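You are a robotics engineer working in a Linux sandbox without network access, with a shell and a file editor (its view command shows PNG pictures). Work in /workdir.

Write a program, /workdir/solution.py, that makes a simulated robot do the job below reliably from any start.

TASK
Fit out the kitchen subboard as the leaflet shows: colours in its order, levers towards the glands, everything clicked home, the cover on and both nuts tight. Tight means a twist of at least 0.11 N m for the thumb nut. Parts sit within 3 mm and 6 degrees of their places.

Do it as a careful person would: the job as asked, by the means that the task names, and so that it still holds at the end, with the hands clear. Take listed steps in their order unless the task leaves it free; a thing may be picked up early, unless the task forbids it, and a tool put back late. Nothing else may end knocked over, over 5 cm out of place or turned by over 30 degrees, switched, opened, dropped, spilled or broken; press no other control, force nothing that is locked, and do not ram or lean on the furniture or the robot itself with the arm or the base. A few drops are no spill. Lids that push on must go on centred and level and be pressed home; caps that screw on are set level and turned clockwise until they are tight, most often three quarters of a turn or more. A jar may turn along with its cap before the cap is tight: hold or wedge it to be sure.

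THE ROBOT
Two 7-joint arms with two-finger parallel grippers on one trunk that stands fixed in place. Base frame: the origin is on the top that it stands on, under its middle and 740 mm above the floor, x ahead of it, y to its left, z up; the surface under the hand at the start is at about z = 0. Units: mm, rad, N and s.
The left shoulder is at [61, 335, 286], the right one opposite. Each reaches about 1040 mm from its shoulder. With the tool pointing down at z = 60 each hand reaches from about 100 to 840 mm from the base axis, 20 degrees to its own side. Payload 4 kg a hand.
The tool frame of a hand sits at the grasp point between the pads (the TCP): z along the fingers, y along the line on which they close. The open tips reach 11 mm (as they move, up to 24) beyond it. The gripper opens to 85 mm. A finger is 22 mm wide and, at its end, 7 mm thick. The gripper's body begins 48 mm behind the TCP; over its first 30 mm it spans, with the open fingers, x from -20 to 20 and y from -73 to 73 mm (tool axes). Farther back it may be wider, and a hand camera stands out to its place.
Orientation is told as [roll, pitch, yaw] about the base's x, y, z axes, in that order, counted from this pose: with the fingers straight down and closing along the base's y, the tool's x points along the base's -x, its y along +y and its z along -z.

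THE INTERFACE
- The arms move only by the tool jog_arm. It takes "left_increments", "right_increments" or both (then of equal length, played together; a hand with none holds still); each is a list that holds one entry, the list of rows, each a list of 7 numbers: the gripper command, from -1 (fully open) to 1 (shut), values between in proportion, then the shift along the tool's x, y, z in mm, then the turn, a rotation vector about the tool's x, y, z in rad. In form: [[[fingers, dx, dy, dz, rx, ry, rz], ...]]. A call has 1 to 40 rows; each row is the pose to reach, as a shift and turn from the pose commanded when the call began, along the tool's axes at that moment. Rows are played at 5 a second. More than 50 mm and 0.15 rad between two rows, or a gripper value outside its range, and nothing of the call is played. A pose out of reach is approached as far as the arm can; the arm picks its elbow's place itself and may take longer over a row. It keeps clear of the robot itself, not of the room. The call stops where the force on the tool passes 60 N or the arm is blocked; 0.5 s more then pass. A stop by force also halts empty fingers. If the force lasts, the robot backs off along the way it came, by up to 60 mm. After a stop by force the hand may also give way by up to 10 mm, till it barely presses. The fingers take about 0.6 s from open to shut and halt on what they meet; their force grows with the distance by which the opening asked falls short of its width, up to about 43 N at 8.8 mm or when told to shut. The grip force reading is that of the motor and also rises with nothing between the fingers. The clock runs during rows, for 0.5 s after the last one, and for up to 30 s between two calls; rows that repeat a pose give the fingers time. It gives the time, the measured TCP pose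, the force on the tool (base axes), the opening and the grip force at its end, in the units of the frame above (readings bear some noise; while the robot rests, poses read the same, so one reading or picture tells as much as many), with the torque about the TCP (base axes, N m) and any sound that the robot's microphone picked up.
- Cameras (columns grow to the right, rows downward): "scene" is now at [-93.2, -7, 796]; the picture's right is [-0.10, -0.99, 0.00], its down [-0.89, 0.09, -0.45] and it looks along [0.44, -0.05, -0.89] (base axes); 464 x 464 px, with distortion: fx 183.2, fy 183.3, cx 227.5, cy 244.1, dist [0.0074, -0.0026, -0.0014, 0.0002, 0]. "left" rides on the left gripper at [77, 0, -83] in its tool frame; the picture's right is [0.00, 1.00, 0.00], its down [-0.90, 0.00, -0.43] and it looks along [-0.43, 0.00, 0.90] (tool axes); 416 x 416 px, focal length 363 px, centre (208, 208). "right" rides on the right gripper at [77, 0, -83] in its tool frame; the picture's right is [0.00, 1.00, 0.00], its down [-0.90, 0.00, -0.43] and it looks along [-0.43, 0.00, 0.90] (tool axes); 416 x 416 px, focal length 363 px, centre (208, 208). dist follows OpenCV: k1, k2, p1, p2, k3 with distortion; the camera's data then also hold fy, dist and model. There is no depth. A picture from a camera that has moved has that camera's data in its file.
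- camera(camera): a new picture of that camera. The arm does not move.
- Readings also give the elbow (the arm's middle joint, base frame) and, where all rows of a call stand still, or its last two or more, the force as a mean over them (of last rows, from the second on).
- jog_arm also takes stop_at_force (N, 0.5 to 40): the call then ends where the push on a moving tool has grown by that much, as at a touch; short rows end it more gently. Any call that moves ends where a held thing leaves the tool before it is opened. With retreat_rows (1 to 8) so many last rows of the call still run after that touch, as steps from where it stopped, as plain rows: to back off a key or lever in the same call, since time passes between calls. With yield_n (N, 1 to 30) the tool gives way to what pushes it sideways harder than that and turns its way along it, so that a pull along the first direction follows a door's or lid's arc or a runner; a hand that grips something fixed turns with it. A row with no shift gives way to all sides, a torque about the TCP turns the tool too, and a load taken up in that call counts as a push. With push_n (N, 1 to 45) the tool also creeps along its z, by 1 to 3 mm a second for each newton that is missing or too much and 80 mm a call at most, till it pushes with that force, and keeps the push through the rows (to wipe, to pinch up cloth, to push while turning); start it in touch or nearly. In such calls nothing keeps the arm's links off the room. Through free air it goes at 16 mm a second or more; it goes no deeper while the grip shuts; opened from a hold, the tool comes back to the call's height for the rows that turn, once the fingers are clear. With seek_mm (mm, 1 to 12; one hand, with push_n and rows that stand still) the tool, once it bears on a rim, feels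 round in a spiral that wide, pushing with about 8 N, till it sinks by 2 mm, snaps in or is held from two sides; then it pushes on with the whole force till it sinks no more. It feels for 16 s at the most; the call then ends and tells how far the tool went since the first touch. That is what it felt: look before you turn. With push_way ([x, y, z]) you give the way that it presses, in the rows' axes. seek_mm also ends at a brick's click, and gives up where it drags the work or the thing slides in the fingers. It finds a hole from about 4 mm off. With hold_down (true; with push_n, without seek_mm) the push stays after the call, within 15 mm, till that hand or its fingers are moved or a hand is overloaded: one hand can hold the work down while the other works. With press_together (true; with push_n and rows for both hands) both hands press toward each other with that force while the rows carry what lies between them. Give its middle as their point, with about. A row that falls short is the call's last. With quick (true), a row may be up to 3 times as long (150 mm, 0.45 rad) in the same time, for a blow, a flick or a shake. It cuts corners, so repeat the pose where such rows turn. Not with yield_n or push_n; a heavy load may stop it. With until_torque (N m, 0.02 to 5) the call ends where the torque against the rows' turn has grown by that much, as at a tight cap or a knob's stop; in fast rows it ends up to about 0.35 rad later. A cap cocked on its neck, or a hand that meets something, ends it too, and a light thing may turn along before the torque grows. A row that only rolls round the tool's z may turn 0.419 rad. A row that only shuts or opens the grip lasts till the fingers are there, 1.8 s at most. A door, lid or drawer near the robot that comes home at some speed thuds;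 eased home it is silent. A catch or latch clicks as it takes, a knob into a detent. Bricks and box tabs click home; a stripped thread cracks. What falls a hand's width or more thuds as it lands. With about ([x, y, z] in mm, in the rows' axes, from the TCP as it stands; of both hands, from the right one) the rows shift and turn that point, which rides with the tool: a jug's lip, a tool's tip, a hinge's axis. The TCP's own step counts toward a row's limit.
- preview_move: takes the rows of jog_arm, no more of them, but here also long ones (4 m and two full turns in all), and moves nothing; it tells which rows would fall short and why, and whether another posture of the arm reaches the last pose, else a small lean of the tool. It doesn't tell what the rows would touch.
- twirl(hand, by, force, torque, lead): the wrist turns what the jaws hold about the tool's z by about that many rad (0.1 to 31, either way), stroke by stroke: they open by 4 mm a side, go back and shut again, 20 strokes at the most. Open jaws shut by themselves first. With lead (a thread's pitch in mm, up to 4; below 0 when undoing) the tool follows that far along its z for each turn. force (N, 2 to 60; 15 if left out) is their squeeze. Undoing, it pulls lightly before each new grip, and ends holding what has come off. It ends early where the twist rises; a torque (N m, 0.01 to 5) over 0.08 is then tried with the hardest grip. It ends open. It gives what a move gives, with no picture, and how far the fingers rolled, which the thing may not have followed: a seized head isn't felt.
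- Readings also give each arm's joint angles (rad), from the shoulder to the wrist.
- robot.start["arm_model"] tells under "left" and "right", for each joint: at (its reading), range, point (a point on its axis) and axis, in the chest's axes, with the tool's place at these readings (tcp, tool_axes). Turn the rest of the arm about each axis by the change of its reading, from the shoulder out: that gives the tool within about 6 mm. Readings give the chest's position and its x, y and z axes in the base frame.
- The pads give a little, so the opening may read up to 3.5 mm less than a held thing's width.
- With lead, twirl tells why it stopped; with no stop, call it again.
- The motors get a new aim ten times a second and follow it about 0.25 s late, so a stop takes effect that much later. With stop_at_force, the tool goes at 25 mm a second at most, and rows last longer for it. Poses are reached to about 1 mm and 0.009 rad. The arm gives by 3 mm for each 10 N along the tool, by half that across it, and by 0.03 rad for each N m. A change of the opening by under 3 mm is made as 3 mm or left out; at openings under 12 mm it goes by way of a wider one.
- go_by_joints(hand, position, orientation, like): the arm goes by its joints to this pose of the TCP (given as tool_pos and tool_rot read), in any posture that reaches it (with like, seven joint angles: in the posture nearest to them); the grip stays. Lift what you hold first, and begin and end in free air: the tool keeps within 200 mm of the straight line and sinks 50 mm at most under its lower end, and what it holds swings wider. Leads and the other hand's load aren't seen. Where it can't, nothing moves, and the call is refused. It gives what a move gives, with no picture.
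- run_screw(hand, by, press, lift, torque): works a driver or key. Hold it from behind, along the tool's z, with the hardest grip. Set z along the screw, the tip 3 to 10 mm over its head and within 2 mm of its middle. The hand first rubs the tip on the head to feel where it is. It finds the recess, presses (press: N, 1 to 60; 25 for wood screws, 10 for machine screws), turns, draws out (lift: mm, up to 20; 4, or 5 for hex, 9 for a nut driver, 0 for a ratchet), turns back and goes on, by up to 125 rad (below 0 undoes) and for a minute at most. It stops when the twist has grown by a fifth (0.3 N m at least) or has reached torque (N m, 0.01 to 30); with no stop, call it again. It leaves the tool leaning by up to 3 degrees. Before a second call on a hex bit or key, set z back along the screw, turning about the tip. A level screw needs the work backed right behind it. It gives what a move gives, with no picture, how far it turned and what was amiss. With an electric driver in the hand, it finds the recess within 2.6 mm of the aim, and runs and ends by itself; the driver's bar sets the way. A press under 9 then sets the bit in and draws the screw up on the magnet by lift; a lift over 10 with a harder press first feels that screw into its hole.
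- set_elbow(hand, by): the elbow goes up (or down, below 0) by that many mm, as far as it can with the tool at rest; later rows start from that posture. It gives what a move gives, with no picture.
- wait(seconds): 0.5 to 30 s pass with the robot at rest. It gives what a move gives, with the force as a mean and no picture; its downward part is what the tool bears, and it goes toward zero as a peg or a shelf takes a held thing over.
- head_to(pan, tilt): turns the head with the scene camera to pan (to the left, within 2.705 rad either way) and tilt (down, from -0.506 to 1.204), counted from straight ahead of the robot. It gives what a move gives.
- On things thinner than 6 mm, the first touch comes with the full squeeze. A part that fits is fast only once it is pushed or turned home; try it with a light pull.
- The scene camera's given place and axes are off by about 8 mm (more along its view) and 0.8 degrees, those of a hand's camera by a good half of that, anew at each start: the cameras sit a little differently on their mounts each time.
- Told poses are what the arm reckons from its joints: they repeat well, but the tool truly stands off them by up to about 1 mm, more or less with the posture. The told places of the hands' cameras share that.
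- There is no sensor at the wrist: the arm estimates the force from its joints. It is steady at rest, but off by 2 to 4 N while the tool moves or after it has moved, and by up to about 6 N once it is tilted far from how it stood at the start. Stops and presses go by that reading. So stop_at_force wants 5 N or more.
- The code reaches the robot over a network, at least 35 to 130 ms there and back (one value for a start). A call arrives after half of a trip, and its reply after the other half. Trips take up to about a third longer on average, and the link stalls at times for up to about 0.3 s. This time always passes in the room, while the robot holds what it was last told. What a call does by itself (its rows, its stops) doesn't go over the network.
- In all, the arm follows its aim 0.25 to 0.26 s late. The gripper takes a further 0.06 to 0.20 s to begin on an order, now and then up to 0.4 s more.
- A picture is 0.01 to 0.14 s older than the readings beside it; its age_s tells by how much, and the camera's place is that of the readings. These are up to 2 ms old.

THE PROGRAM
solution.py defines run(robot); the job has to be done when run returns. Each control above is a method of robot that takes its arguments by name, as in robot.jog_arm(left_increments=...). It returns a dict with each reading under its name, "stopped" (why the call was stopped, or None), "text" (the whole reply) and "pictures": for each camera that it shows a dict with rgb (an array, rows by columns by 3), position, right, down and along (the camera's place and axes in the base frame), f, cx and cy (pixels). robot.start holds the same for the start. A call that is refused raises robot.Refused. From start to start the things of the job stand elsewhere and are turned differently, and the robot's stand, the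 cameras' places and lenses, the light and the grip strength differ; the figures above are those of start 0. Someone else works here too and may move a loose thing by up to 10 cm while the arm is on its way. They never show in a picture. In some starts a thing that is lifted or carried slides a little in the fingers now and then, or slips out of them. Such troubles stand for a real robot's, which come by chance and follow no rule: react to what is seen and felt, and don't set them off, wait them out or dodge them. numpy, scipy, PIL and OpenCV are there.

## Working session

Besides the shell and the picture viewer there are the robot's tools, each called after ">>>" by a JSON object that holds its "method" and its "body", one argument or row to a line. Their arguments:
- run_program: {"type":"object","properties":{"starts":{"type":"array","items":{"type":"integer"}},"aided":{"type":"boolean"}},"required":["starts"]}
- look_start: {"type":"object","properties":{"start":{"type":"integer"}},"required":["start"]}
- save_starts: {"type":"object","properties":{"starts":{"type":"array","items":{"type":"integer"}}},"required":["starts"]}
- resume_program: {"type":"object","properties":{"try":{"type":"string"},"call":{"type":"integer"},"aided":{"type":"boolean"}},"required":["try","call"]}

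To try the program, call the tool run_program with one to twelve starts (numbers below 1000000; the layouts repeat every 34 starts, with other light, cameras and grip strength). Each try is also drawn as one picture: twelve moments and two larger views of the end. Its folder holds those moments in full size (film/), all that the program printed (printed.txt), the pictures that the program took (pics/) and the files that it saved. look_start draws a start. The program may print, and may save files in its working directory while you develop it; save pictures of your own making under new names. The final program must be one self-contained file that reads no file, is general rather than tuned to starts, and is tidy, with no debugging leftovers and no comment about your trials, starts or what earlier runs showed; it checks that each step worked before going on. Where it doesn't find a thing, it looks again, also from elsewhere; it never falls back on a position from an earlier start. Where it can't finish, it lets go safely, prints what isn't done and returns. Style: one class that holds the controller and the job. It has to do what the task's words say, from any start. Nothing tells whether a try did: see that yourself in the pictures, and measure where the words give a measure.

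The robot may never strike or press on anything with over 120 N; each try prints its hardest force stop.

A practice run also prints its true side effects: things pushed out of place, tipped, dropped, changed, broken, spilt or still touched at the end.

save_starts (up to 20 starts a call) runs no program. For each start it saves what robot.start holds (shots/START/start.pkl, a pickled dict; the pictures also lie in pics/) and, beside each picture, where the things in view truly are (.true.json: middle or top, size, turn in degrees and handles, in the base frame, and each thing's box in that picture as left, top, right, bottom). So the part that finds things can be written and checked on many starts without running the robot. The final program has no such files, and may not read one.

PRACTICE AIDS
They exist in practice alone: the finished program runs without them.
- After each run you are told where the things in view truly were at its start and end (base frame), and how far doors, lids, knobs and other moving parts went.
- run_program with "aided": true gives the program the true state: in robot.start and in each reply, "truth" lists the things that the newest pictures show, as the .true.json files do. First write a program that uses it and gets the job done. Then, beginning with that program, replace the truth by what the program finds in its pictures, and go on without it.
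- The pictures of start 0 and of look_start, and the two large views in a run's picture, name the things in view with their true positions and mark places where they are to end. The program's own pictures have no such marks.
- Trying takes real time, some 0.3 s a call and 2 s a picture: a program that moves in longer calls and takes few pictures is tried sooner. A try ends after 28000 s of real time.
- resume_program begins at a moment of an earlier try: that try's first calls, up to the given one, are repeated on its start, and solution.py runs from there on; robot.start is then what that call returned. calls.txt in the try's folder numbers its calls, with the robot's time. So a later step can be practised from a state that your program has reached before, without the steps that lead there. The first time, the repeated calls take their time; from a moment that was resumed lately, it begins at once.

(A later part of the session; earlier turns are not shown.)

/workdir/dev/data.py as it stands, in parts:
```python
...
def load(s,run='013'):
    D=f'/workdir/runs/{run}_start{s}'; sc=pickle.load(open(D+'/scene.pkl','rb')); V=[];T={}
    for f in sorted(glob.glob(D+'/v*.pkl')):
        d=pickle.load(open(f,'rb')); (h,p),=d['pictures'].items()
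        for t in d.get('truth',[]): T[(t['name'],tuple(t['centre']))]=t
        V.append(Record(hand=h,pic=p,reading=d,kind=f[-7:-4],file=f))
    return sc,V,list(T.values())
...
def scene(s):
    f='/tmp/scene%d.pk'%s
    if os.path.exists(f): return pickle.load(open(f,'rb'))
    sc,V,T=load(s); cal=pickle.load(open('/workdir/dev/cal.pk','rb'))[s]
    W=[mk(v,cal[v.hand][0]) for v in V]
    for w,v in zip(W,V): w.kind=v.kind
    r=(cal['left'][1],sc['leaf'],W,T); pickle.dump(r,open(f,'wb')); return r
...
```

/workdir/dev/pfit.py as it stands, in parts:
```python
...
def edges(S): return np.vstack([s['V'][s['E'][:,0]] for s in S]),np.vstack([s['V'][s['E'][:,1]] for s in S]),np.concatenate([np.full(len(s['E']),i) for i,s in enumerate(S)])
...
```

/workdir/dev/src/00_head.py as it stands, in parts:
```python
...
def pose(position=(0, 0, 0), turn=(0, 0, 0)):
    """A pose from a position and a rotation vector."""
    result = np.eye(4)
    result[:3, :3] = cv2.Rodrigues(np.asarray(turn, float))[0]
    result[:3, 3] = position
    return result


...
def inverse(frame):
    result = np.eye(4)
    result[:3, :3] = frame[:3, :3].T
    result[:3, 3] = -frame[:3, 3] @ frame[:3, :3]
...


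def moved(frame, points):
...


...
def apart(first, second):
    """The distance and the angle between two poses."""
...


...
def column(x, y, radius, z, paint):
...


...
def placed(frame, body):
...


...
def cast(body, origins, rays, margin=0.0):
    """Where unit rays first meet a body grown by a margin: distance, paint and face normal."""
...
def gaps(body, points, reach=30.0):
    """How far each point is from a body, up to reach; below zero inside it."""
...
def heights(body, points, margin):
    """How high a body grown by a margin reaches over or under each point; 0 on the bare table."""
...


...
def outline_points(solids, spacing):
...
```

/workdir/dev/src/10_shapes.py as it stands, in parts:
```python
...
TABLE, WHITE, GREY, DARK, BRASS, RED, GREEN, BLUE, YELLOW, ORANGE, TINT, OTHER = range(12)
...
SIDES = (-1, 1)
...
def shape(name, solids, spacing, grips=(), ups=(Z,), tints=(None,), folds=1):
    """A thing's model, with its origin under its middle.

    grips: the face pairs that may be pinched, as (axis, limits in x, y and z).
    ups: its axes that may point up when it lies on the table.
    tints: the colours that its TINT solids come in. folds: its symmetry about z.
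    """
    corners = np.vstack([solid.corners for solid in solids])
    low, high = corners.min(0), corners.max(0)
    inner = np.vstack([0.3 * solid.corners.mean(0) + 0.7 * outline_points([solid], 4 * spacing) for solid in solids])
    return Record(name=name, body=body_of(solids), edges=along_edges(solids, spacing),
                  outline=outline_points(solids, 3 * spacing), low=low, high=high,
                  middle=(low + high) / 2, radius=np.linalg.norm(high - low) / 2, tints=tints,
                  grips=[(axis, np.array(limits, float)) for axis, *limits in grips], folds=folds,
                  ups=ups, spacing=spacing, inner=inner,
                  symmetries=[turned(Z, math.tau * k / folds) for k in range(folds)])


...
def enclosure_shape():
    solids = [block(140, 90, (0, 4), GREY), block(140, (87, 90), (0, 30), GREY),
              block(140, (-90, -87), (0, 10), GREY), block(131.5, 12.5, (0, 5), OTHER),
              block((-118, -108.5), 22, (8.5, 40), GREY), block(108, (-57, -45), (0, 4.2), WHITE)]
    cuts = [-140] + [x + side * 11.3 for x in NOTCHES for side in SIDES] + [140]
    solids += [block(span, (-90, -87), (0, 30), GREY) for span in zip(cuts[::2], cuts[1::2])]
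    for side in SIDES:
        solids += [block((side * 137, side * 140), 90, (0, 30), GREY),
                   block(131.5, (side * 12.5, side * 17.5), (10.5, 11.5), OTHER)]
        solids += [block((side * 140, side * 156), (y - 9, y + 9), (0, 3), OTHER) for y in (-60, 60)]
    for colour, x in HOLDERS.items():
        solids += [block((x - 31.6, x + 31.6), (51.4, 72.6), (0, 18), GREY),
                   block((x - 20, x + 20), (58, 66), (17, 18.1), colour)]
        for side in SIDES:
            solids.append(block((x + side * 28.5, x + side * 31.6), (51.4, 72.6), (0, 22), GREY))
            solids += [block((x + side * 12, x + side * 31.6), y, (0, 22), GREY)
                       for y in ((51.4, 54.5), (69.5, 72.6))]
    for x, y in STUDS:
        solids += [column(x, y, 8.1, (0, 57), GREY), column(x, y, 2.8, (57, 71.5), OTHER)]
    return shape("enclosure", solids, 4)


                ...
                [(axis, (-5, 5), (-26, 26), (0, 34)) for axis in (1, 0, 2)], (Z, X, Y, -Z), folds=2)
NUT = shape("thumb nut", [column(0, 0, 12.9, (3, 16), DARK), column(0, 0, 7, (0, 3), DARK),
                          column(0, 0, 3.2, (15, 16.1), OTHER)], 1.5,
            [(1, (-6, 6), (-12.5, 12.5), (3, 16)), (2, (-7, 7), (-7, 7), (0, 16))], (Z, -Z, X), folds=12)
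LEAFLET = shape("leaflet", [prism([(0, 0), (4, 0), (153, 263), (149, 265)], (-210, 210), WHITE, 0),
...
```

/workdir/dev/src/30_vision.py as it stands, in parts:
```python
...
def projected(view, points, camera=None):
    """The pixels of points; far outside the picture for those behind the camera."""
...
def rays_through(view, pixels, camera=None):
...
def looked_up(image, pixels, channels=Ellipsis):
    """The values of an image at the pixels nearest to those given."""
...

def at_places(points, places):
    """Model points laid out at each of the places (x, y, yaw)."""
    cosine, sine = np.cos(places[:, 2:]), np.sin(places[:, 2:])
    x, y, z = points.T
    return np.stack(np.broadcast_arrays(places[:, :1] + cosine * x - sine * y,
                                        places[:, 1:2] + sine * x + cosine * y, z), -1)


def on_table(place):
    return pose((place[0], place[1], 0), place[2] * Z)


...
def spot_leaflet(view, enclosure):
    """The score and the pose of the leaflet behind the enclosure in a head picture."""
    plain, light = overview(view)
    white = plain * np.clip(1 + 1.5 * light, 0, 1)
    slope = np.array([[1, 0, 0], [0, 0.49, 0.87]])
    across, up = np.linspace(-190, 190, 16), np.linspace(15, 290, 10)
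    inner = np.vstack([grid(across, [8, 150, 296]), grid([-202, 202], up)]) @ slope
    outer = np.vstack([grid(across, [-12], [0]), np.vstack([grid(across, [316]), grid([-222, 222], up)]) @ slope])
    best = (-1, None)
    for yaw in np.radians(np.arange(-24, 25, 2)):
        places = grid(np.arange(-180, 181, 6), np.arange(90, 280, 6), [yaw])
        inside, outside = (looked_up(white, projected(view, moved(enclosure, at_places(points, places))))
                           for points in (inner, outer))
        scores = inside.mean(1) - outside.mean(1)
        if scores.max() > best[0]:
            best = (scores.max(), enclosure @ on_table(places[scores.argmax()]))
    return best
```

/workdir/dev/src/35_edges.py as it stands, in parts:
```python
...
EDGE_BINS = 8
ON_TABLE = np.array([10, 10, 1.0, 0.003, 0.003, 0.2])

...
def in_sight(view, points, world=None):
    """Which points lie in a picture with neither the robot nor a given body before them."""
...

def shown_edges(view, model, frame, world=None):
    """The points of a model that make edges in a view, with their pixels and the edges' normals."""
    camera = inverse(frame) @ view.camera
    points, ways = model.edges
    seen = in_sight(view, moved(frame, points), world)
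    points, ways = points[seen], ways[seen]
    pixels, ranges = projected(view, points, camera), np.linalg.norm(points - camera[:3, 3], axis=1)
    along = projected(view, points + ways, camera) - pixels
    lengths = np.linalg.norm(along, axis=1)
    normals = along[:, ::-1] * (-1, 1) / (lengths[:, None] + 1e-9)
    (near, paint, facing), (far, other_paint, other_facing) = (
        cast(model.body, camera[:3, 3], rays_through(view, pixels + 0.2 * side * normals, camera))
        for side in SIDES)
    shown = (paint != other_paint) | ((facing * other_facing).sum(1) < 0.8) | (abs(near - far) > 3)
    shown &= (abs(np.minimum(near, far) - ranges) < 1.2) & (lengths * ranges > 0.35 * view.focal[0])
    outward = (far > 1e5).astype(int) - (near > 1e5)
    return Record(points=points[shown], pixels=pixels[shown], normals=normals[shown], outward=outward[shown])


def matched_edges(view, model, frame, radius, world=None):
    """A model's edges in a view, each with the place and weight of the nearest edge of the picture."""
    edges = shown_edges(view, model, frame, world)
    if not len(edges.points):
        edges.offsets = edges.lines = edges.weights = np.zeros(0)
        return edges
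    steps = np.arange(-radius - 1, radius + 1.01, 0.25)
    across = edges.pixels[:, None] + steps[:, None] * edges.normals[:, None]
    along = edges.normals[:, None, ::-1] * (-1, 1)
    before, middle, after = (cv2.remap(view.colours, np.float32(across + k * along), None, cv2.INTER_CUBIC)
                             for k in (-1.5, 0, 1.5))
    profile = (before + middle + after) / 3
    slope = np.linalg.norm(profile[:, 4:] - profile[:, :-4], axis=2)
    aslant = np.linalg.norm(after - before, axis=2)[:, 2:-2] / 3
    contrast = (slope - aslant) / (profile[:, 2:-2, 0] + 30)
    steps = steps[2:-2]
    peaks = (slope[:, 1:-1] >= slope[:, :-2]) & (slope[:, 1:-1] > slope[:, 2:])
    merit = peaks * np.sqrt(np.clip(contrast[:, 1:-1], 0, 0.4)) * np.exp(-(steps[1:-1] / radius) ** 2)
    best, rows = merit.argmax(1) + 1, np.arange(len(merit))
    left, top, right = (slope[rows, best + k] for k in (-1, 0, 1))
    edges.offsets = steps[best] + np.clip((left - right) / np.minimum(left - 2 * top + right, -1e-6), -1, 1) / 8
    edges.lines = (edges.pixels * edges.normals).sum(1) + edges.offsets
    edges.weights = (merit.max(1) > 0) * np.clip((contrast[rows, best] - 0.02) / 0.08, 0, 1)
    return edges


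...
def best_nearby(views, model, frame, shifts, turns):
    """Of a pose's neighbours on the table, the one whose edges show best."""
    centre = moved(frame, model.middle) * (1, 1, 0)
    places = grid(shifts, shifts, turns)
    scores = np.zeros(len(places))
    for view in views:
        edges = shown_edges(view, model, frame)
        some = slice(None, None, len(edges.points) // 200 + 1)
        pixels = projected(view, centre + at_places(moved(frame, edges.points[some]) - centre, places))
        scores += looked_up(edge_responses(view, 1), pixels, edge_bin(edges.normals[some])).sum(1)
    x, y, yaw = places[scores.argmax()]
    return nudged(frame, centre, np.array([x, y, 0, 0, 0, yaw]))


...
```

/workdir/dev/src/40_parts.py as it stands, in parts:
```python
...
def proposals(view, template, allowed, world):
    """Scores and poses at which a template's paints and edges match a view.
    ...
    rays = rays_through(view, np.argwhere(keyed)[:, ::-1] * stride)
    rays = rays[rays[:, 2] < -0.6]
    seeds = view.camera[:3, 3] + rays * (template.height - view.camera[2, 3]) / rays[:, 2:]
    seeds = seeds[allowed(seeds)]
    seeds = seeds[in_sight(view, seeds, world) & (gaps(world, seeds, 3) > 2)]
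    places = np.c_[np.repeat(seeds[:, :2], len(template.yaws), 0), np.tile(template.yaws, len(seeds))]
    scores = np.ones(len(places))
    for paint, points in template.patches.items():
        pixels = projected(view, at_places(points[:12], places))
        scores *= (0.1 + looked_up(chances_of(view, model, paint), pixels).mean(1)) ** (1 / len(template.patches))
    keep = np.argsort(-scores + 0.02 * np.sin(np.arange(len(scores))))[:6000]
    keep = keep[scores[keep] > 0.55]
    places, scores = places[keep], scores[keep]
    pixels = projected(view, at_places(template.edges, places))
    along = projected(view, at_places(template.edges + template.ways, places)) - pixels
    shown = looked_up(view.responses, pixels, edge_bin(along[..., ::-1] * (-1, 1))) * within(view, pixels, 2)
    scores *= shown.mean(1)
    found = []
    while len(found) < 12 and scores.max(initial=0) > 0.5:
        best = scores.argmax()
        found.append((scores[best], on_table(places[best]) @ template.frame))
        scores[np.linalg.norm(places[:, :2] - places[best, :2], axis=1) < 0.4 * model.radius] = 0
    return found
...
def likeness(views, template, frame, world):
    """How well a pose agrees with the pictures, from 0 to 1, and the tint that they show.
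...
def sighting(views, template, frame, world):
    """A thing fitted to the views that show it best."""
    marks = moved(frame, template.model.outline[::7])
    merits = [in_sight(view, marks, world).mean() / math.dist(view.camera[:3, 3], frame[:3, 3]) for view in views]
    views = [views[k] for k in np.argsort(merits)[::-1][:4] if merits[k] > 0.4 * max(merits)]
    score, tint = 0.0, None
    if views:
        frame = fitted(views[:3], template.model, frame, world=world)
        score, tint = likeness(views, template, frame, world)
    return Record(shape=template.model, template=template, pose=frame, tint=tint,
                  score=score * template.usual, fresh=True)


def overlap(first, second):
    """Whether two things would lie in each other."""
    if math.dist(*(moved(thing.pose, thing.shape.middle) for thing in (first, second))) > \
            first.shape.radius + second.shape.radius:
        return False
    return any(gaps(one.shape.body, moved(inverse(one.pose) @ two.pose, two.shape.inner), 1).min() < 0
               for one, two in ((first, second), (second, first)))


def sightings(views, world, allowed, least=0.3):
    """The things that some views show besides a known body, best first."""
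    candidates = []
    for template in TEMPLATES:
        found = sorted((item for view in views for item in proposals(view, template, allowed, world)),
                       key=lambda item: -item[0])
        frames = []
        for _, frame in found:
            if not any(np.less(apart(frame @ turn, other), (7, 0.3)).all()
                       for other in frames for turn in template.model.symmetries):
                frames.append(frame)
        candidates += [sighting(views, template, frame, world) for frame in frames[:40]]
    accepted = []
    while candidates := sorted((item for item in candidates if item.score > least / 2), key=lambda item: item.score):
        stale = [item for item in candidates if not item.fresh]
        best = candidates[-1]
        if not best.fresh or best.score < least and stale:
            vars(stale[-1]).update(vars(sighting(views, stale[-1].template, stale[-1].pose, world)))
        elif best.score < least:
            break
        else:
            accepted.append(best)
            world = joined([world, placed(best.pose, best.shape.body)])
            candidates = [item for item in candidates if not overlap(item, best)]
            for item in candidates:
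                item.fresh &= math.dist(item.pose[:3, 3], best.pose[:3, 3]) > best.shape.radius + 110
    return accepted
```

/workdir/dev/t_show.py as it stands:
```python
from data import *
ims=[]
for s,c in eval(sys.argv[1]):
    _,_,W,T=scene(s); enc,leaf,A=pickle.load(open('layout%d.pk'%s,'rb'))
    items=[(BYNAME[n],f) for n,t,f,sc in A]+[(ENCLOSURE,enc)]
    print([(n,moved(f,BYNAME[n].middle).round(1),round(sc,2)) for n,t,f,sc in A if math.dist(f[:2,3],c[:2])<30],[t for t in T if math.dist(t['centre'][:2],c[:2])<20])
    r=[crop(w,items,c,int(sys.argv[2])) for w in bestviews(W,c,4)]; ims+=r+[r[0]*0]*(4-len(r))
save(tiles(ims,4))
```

View /tmp/b.png

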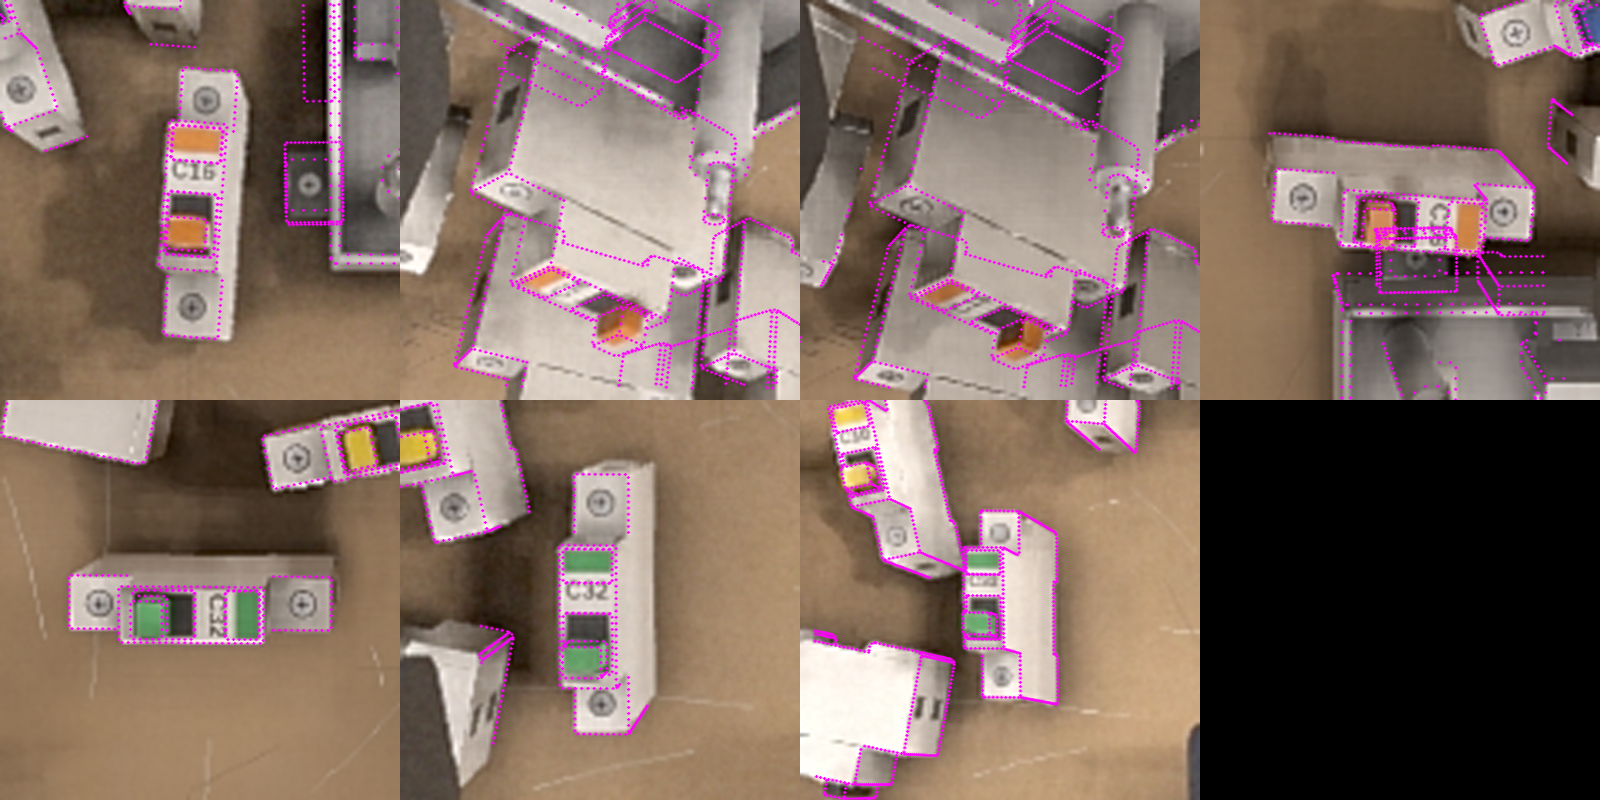

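```bash
cd /workdir/dev; python3 - <<'E'
p='/workdir/dev/src/35_edges.py';s=open(p).read()
a=s.index("def shown_edges"); b=s.index("def matched_edges")
s=s[:a]+'''def shown_edges(view, model, frame, world=None):
    """The points of a model that make edges in a view, with their pixels and the edges' normals."""
    camera = inverse(frame) @ view.camera
    points, ways = model.edges
    rays = points - camera[:3, 3]
    ranges = np.linalg.norm(rays, axis=1)
    seen = cast(model.body, camera[:3, 3], rays / ranges[:, None], -0.02)[0] > ranges - 0.3
    seen[seen] = in_sight(view, moved(frame, points[seen]), world)
    points, pixels = points[seen], projected(view, points[seen], camera)
    along = projected(view, points + ways[seen], camera) - pixels
    lengths = np.linalg.norm(along, axis=1)
    normals = along[:, ::-1] * (-1, 1) / (lengths[:, None] + 1e-9)
    rays = [rays_through(view, pixels + 0.2 * side * normals, camera) for side in SIDES]
    (near, paint, facing), (far, other_paint, other_facing) = (cast(model.body, camera[:3, 3], ray) for ray in rays)
    step = abs(((rays[0] * near[:, None] - rays[1] * far[:, None]) * facing).sum(1))
    shown = (paint != other_paint) | ((facing * other_facing).sum(1) < 0.8) | (step > 1.5)
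    shown &= lengths * ranges[seen] > 0.35 * view.focal[0]
    outward = (far > 1e5).astype(int) - (near > 1e5)
    return Record(points=points[shown], pixels=pixels[shown], normals=normals[shown], outward=outward[shown])


'''+s[b:]
s=s.replace("ON_TABLE = np.array([10, 10, 1.0, 0.003, 0.003, 0.2])","ON_TABLE = np.array([10, 10, 0.1, 0.0005, 0.0005, 0.2])")
s=s.replace("pixels = projected(view, centre + at_places(moved(frame, edges.points[some]) - centre, places))","pixels = laid_out(view, moved(frame, edges.points[some]) - centre, places, pose(centre))")
open(p,'w').write(s)
p='/workdir/dev/src/30_vision.py';s=open(p).read()
a=s.index("def at_places"); b=s.index("def on_table")
s=s[:a]+'''def laid_out(view, points, places, frame=np.eye(4)):
    """The pixels of model points, for each of the places (x, y, yaw) in a frame that it may lie at."""
    lens = np.diag([*view.focal, 1.0])
    lens[:2, 2] = view.centre
    x, y, z, origin = (lens @ (inverse(view.camera) @ frame)[:3]).T[:, :, None]
    cosine, sine = np.cos(places[:, 2]), np.sin(places[:, 2])
    columns = (cosine * x + sine * y, cosine * y - sine * x, z, origin + places[:, 0] * x + places[:, 1] * y)
    image = np.float32(np.dstack(np.broadcast_arrays(*columns))) @ np.float32(np.c_[points, np.ones(len(points))].T)
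    return np.moveaxis(image[:2] / np.maximum(image[2], 1e-3), 0, 2)


'''+s[b:]
s=s.replace("looked_up(white, projected(view, moved(enclosure, at_places(points, places))))","looked_up(white, laid_out(view, points, places, enclosure))")
open(p,'w').write(s)
p='/workdir/dev/src/10_shapes.py';s=open(p).read()
s=s.replace("(side * 140, side * 156), (y - 9, y + 9), (0, 3), OTHER)","(side * 140, side * 157), (y - 12, y + 12), (0, 4), GREY)")
s=s.replace("column(0, 0, 12.9, (3, 16), DARK), column(0, 0, 7, (0, 3), DARK)","column(0, 0, 12.9, (5, 16), DARK), column(0, 0, 7, (0, 5), DARK)").replace("(-12.5, 12.5), (3, 16))","(-12.5, 12.5), (5, 16))")
s=s.replace("    inner = np.vstack([0.3 * solid.corners.mean(0) + 0.7 * outline_points([solid], 4 * spacing) for solid in solids])\n","").replace(" inner=inner,","")
open(p,'w').write(s)
p='/workdir/dev/src/40_parts.py';s=open(p).read()
s=s.replace("projected(view, at_places(points[:12], places))","laid_out(view, points[:12], places)")
s=s.replace("pixels = projected(view, at_places(template.edges, places))","pixels = laid_out(view, template.edges, places)")
s=s.replace("along = projected(view, at_places(template.edges + template.ways, places)) - pixels","along = laid_out(view, template.edges + template.ways, places) - pixels")
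s=s.replace("[:6000]","[:4000]")
a=s.index("def overlap("); b=s.index("    accepted = []")
s=s[:a]+'''def middle_of(thing):
    return moved(thing.pose, thing.shape.middle)


def overlap(first, second):
    """Whether one of two things on the table would lie in, on or under the other."""
    if math.dist(middle_of(first), middle_of(second)) > first.shape.radius + second.shape.radius:
        return False
    return any(heights(placed(one.pose, one.shape.body), moved(two.pose, two.shape.outline), -1.0).any()
               for one, two in ((first, second), (second, first)))


def sightings(views, world, allowed, least=0.3):
    """The things that some views show besides a known body, best first."""
    guesses = [Record(shape=template.model, template=template, pose=frame, promise=score)
               for template in TEMPLATES for view in views
               for score, frame in proposals(view, template, allowed, world)]
    tried, candidates = [], []
    for guess in sorted(guesses, key=lambda item: -item.promise)[:3000]:
        if any(math.dist(guess.pose[:3, 3], other.pose[:3, 3]) < 7 and guess.template is other.template
               and min(apart(guess.pose @ turn, other.pose)[1] for turn in guess.shape.symmetries) < 0.3
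               for other in tried):
            continue
        tried.append(guess)
        if not any(item.score > 0.45 and item.promise > guess.promise + 0.2 and overlap(item, guess)
                   for item in candidates):
            candidates.append(Record(promise=guess.promise, **vars(sighting(views, guess.template, guess.pose, world))))
'''+s[b:]
s=s.replace('''        score, tint = likeness(views, template, frame, world)
''','''        if gaps(world, moved(frame, template.model.outline), 1).min() > -1.5:
            score, tint = likeness(views, template, frame, world)
''')
open(p,'w').write(s)
E
export OMP_NUM_THREADS=1 OPENBLAS_NUM_THREADS=1; python3 t_all.py 5 1 2 6 8 10 > /tmp/o1 2>&1 & python3 t_all.py 9 12 13 15 17 18 >/tmp/o2 2>&1; wait; cat /tmp/o1 /tmp/o2
```

```text
Still running in the background as job /tmp/bash_jobs.1000/77ea94054b00 (pid 3058).
```

```bash
cat /tmp/o1 /tmp/o2
```

```text
(no output)
```

```bash
top -bn1 | head -12; cat /tmp/bash_jobs.1000/77ea94054b00/std*
```

```text
top - 00:19:41 up  1:24,  0 users,  load average: 2.10, 1.97, 1.34
Tasks: 84 total, 3 running, 81 sleep, 0 d-sleep, 0 stopped, 0 zombie
%Cpu(s): 92.7 us,  7.3 sy,  0.0 ni,  0.0 id,  0.0 wa,  0.0 hi,  0.0 si,  0.0 st 
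MiB Mem :   3984.7 total,   1955.1 free,   2069.6 used,    168.1 buff/cache     
MiB Swap:      0.0 total,      0.0 free,      0.0 used.   1915.1 avail Mem 

  PID USER      PR  NI    VIRT    RES    SHR S  %CPU  %MEM     TIME+ COMMAND
 3061 agent     20   0 1200352 898576  48924 R  99.2  22.0  11:40.15 python3.13
 3062 agent     20   0 1192668 890692  48828 R  99.2  21.8  11:38.12 python3.13
  448 643       20   0    7664   1212   1080 S   5.0   0.0   0:00.95 memfd:sea+
    1 root      10 -10   65696  13420   9960 S   0.0   0.3   0:17.47 process_a+
    2 root      20   0       0      0      0 S   0.0   0.0   0:00.00 kthreadd
```

```bash
kill -- -$(cat /tmp/bash_jobs.1000/77ea94054b00/pid); cd /workdir/dev; python3 - <<'E'
p='/workdir/dev/src/40_parts.py';s=open(p).read()
s=s.replace("moved(two.pose, two.shape.outline), -1.0).any()","\n                       moved(two.pose, np.vstack([two.shape.outline, two.shape.body.centres])), -1.0).any()")
s=s.replace("candidates = [item for item in candidates if not overlap(item, best)]","candidates = [item for item in candidates[:-1] if not overlap(item, best)]")
open(p,'w').write(s)
E
export OMP_NUM_THREADS=1 OPENBLAS_NUM_THREADS=1; timeout 560 python3 t_all.py 5 1 2 6 8 10 > /tmp/o1 2>&1 & timeout 560 python3 t_all.py 9 12 13 15 17 18 >/tmp/o2 2>&1; wait; cat /tmp/o1 /tmp/o2
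```

```text
start 5 25 2 57
   bar6y:0.61? bar7y:0.61 break7:0.62 break6:0.60 break7:0.59 break7:0.59 break8:0.59 break8:0.58 break9:0.56 break6:0.54 cover:0.51 end bx:0.61 end b:0.37?[ 455. -366.   17.] end by:0.26?[ 389. -383.   26.] end b:0.21?[628.  95.  17.] gland:0.67 gland:0.65 gland:0.58 gland:0.57 gland:0.28[9.4][115. -63.  10.] glandx:0.23?[384.  45.  14.] modul5x:0.68 modul3x:0.66 thumb:0.55? thumb:0.47?
   missed []
start 1 26 1 57
   bar6y:0.65? bar7y:0.65? break7:0.60 break8:0.60 break6:0.60 break6:0.56 break9:0.56 break7:0.51 break8:0.48 break9:0.47!!blue breaker cover:0.41 end bx:0.54 end b:0.24?[391.  44.  17.] end b:0.23?[238. -23.  17.] end b:0.22?[ 417. -530.   17.] end b:0.20?[ 397. -574.   17.] gland:0.66 gland:0.55 gland:0.55 gland:0.44 gland:0.26?[126.  84.  10.] glandx:0.21?[265. 179.  14.] modul5x:0.71 modul3x:0.64 thumb:0.54? thumb:0.52?
   missed []
start 2 23 2 64
   bar6y:0.62? bar7y:0.51 break8:0.59 break9:0.53 break7:0.52 break6:0.51 break8:0.50 break6:0.47 break7:0.44 cover:0.48 end bx:0.60 end b:0.23?[420. -91.  17.] end b:0.22?[ 420. -165.   17.] end b:0.21?[ 242. -219.   17.] gland:0.54 gland:0.51 gland:0.51 gland:0.49 gland:0.25[11.4][ 188. -223.   10.] modul3x:0.69 modul5x:0.64 thumb:0.51? thumb:0.48?
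   missed [('blue breaker', [192.0, 251.0, 38.0])]
start 6 21 2 60
   bar6y:0.56 bar7y:0.54 break7:0.54 break7:0.54 break8:0.52 break7:0.51 break6:0.50 break9:0.49 break6:0.48 break8:0.47 cover:0.57 end bx:0.62 end b:0.27?[ 531. -183.   17.] gland:0.52 gland:0.51 gland:0.51 gland:0.47 modul5x:0.65 modul3x:0.53 thumb:0.49? thumb:0.44
   missed []
start 8 23 2 66
   bar6y:0.61 bar7y:0.56 break8:0.52 break8:0.52 break7:0.51 break7:0.51 break6:0.50 break6:0.49 break7:0.49 break9:0.40 end bx:0.57 end b:0.20?[419.  88.  17.] gland:0.62 gland:0.58 gland:0.49 gland:0.48 gland:0.26?[385. 351.  10.] glandy:0.22?[266. 346.   5.] glandx:0.21[11.5][127. 115.  14.] modul5x:0.66 modul3x:0.61 thumb:0.56 thumb:0.53?
   missed [('board cover', [385.0, -204.0, 23.0])]
start 10 22 2 68
   bar6y:0.50? bar7y:0.49? break7:0.52 break6:0.52 break6:0.51 break7:0.50 break7:0.49 break9:0.48 break8:0.47 cover:0.45 end bx:0.56 end b:0.27?[341.  -7.  17.] end b:0.24?[ 186. -134.   17.] end b:0.22?[196. -36.  17.] end b:0.20?[186. -49.  17.] gland:0.62 gland:0.54 glandx:0.26[5.5][ 391. -124.   14.] modul5x:0.57 modul3x:0.55 thumb:0.52? thumb:0.43?
   missed [('cable gland', [-34.0, 69.0, 10.0]), ('yellow breaker', [65.0, 78.0, 38.0])]
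start 9 23 2 61
   bar7y:0.76 bar6y:0.69 break7:0.64 break8:0.63 break6:0.60 break9:0.54 break8:0.49 break7:0.46 break6:0.46 break7:0.43 cover:0.49 end bx:0.63 end b:0.22?[ 350. -600.   17.] end b:0.21?[630. -13.  17.] gland:0.59[1.5] gland:0.49 gland:0.48 gland:0.47 glandx:0.21?[247. -30.  14.] modul5x:0.70 modul3x:0.68 thumb:0.46? thumb:0.43?
   missed []
start 12 25 2 65
   bar6y:0.60 bar7y:0.57 break7:0.60[1.6] break6:0.60 break8:0.59 break9:0.58 break6:0.57 break8:0.57 break7:0.57 break7:0.56 cover:0.40[283. -49.  23.] end bx:0.59[1.8] end b:0.24?[534. 525.  17.] end b:0.21?[391. 155.  17.] gland:0.65 gland:0.59 gland:0.55 gland:0.37?[270. 439.  10.] gland:0.33?[388. 440.  10.] gland:0.28[12.0][ 79. 429.  10.] gland:0.24?[349. 440.  10.] modul3x:0.70 modul5x:0.66[1.6] thumb:0.50 thumb:0.45
   missed [('cable gland', [430.0, 317.0, 10.0])]
start 13 24 2 60
   bar6y:0.68 bar7y:0.62 break6:0.58 break7:0.57 break6:0.57 break7:0.56 break7:0.54 break8:0.54 break9:0.53 break8:0.53 cover:0.58 end bx:0.61 end b:0.21?[335.  15.  17.] end b:0.20?[274.  30.  17.] end b:0.20?[518. 352.  17.] gland:0.60 gland:0.58 gland:0.52 gland:0.40 modul3x:0.66 modul5x:0.65 thumb:0.56 thumb:0.52 thumb:0.22?[387. 448.   8.]
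   missed []
start 15 22 2 61
   bar6y:0.58? bar7y:0.47? break7:0.55 break6:0.54 break7:0.53 break7:0.50 break8:0.50 break6:0.50 break8:0.48 break9:0.44 cover:0.49 end bx:0.48 gland:0.61 gland:0.58 gland:0.56 glandy:0.27[5.2][ 173. -186.    5.] glandx:0.24?[389.  45.  14.] glandx:0.23?[264.  41.  14.] modul5x:0.62 modul3x:0.58 thumb:0.60? thumb:0.49?
   missed []
start 17 20 1 67
   bar6y:0.61? bar7y:0.50? break7:0.52 break6:0.50 break8:0.50 break7:0.48 break7:0.48 break8:0.47 break9:0.46 break6:0.46 cover:0.55 end bx:0.47 gland:0.53 gland:0.49 gland:0.48 gland:0.46 modul5x:0.59 modul3x:0.54 thumb:0.48? thumb:0.45?
   missed []
start 18 21 2 69
   bar6y:0.68 bar7y:0.62 break8:0.64 break7:0.59 break6:0.59 break7:0.52 break8:0.51 break6:0.48 break7:0.46 break9:0.44 cover:0.50 end bx:0.61 end b:0.21?[ 279. -344.   17.] gland:0.58 gland:0.55 gland:0.38[ 90. -82.  10.] gland:0.34[ 435. -117.   10.] modul5x:0.66 modul3x:0.40[ 50. 169.  18.] thumb:0.45? thumb:0.44?
   missed []
```

```bash
cd /workdir/dev; python3 t_show.py "[(1,(461,171,60)),(2,(192,251,60)),(8,(385,-204,30)),(12,(430,317,15)),(10,(391,-124,15))]" 70 | cut -c1-250| sed 's/np.float64//g'; python3 -c "
import cv2;a=cv2.imread('/tmp/a.png');cv2.imwrite('/tmp/a.png',cv2.resize(a,None,fx=.75,fy=.75,interpolation=cv2.INTER_AREA))"
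```

```text
[('breaker', array([461.2, 170.6,  38. ]), (0.51))] [{'name': 'blue breaker', 'centre': [461.0, 171.0, 38.0], 'size': [18.0, 85.0, 76.0], 'yaw': -82.0, 'tilt': 0, 'foot_top_z': [0.0, 76.0]}]
[] [{'name': 'blue breaker', 'centre': [192.0, 251.0, 38.0], 'size': [18.0, 85.0, 76.0], 'yaw': -98.0, 'tilt': 0, 'foot_top_z': [0.0, 76.0]}]Traceback (most recent call last):
  File "/workdir/dev/t_show.py", line 7, in <module>
    r=[crop(w,items,c,int(sys.argv[2])) for w in bestviews(W,c,4)]; ims+=r+[r[0]*0]*(4-len(r))
                                                                            ~^^^
IndexError: list index out of range
```

View /tmp/a.png

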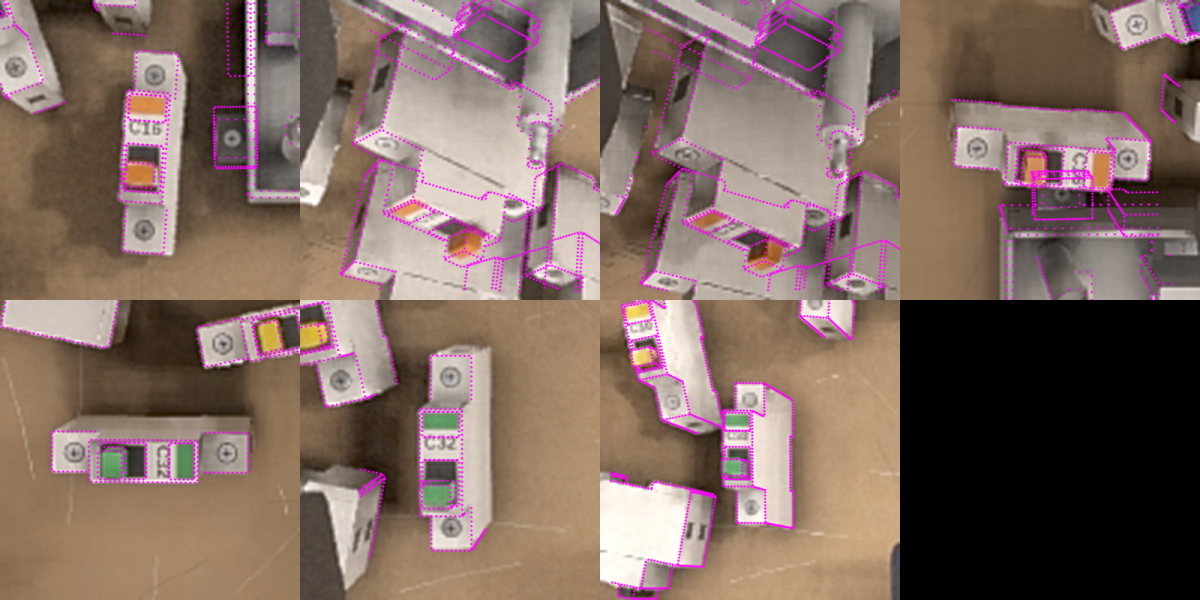

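```bash
cd /workdir/dev; sed -i 's/\[r\[0\]\*0\]/[np.zeros((400,400,3),"uint8")]/' t_show.py; python3 - <<'E'
import sys;sys.path.insert(0,'/workdir/dev')
from data import *
print([t for t in scene(1)[3] if t['name']=='blue breaker'])
enc,leaf,A=pickle.load(open('/workdir/dev/layout1.pk','rb'));print([(f[:3,3]) for n,t,f,s in A if t==9])
E
python3 t_show.py "[(8,(385,-204,30)),(12,(430,317,15)),(10,(391,-124,15)),(15,(173,-186,15))]" 70 | cut -c1-250| sed 's/np.float64//g'; python3 -c "
import cv2;a=cv2.imread('/tmp/a.png');cv2.imwrite('/tmp/a.png',cv2.resize(a,None,fx=.75,fy=.75,interpolation=cv2.INTER_AREA))"
```

```text
[{'name': 'blue breaker', 'centre': [424.0, 121.0, 38.0], 'size': [18.0, 85.0, 76.0], 'yaw': -94.0, 'tilt': 0, 'foot_top_z': [0.0, 76.0]}, {'name': 'blue breaker', 'centre': [127.0, 195.0, 38.0], 'size': [18.0, 85.0, 76.0], 'yaw': -89.0, 'tilt': 0, 'foot_top_z': [0.0, 76.0]}, {'name': 'blue breaker', 'centre': [461.0, 171.0, 38.0], 'size': [18.0, 85.0, 76.0], 'yaw': -82.0, 'tilt': 0, 'foot_top_z': [0.0, 76.0]}]
[array([299.67, 112.86,  -0.1 ]), array([424.14, 121.12,   0.03])]
[] [{'name': 'board cover', 'centre': [385.0, -204.0, 23.0], 'size': [280.0, 180.0, 46.0], 'yaw': 150.0, 'tilt': 0, 'foot_top_z': [0.0, 46.0]}]
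[] [{'name': 'cable gland', 'centre': [430.0, 317.0, 10.0], 'size': [28.0, 11.0, 20.0], 'yaw': 58.0, 'tilt': 0, 'foot_top_z': [0.0, 20.0]}]
[('gland', array([ 391.4, -123.7,   14. ]), (0.26))] [{'name': 'cable gland', 'centre': [391.0, -120.0, 10.0], 'size': [28.0, 11.0, 20.0], 'yaw': 88.0, 'tilt': 0, 'foot_top_z': [0.0, 20.0]}]
[('gland', array([ 173.2, -185.8,    5.5]), (0.27))] [{'name': 'cable gland', 'centre': [175.0, -184.0, 10.0], 'size': [28.0, 11.0, 20.0], 'yaw': 98.0, 'tilt': 0, 'foot_top_z': [0.0, 20.0]}]
```

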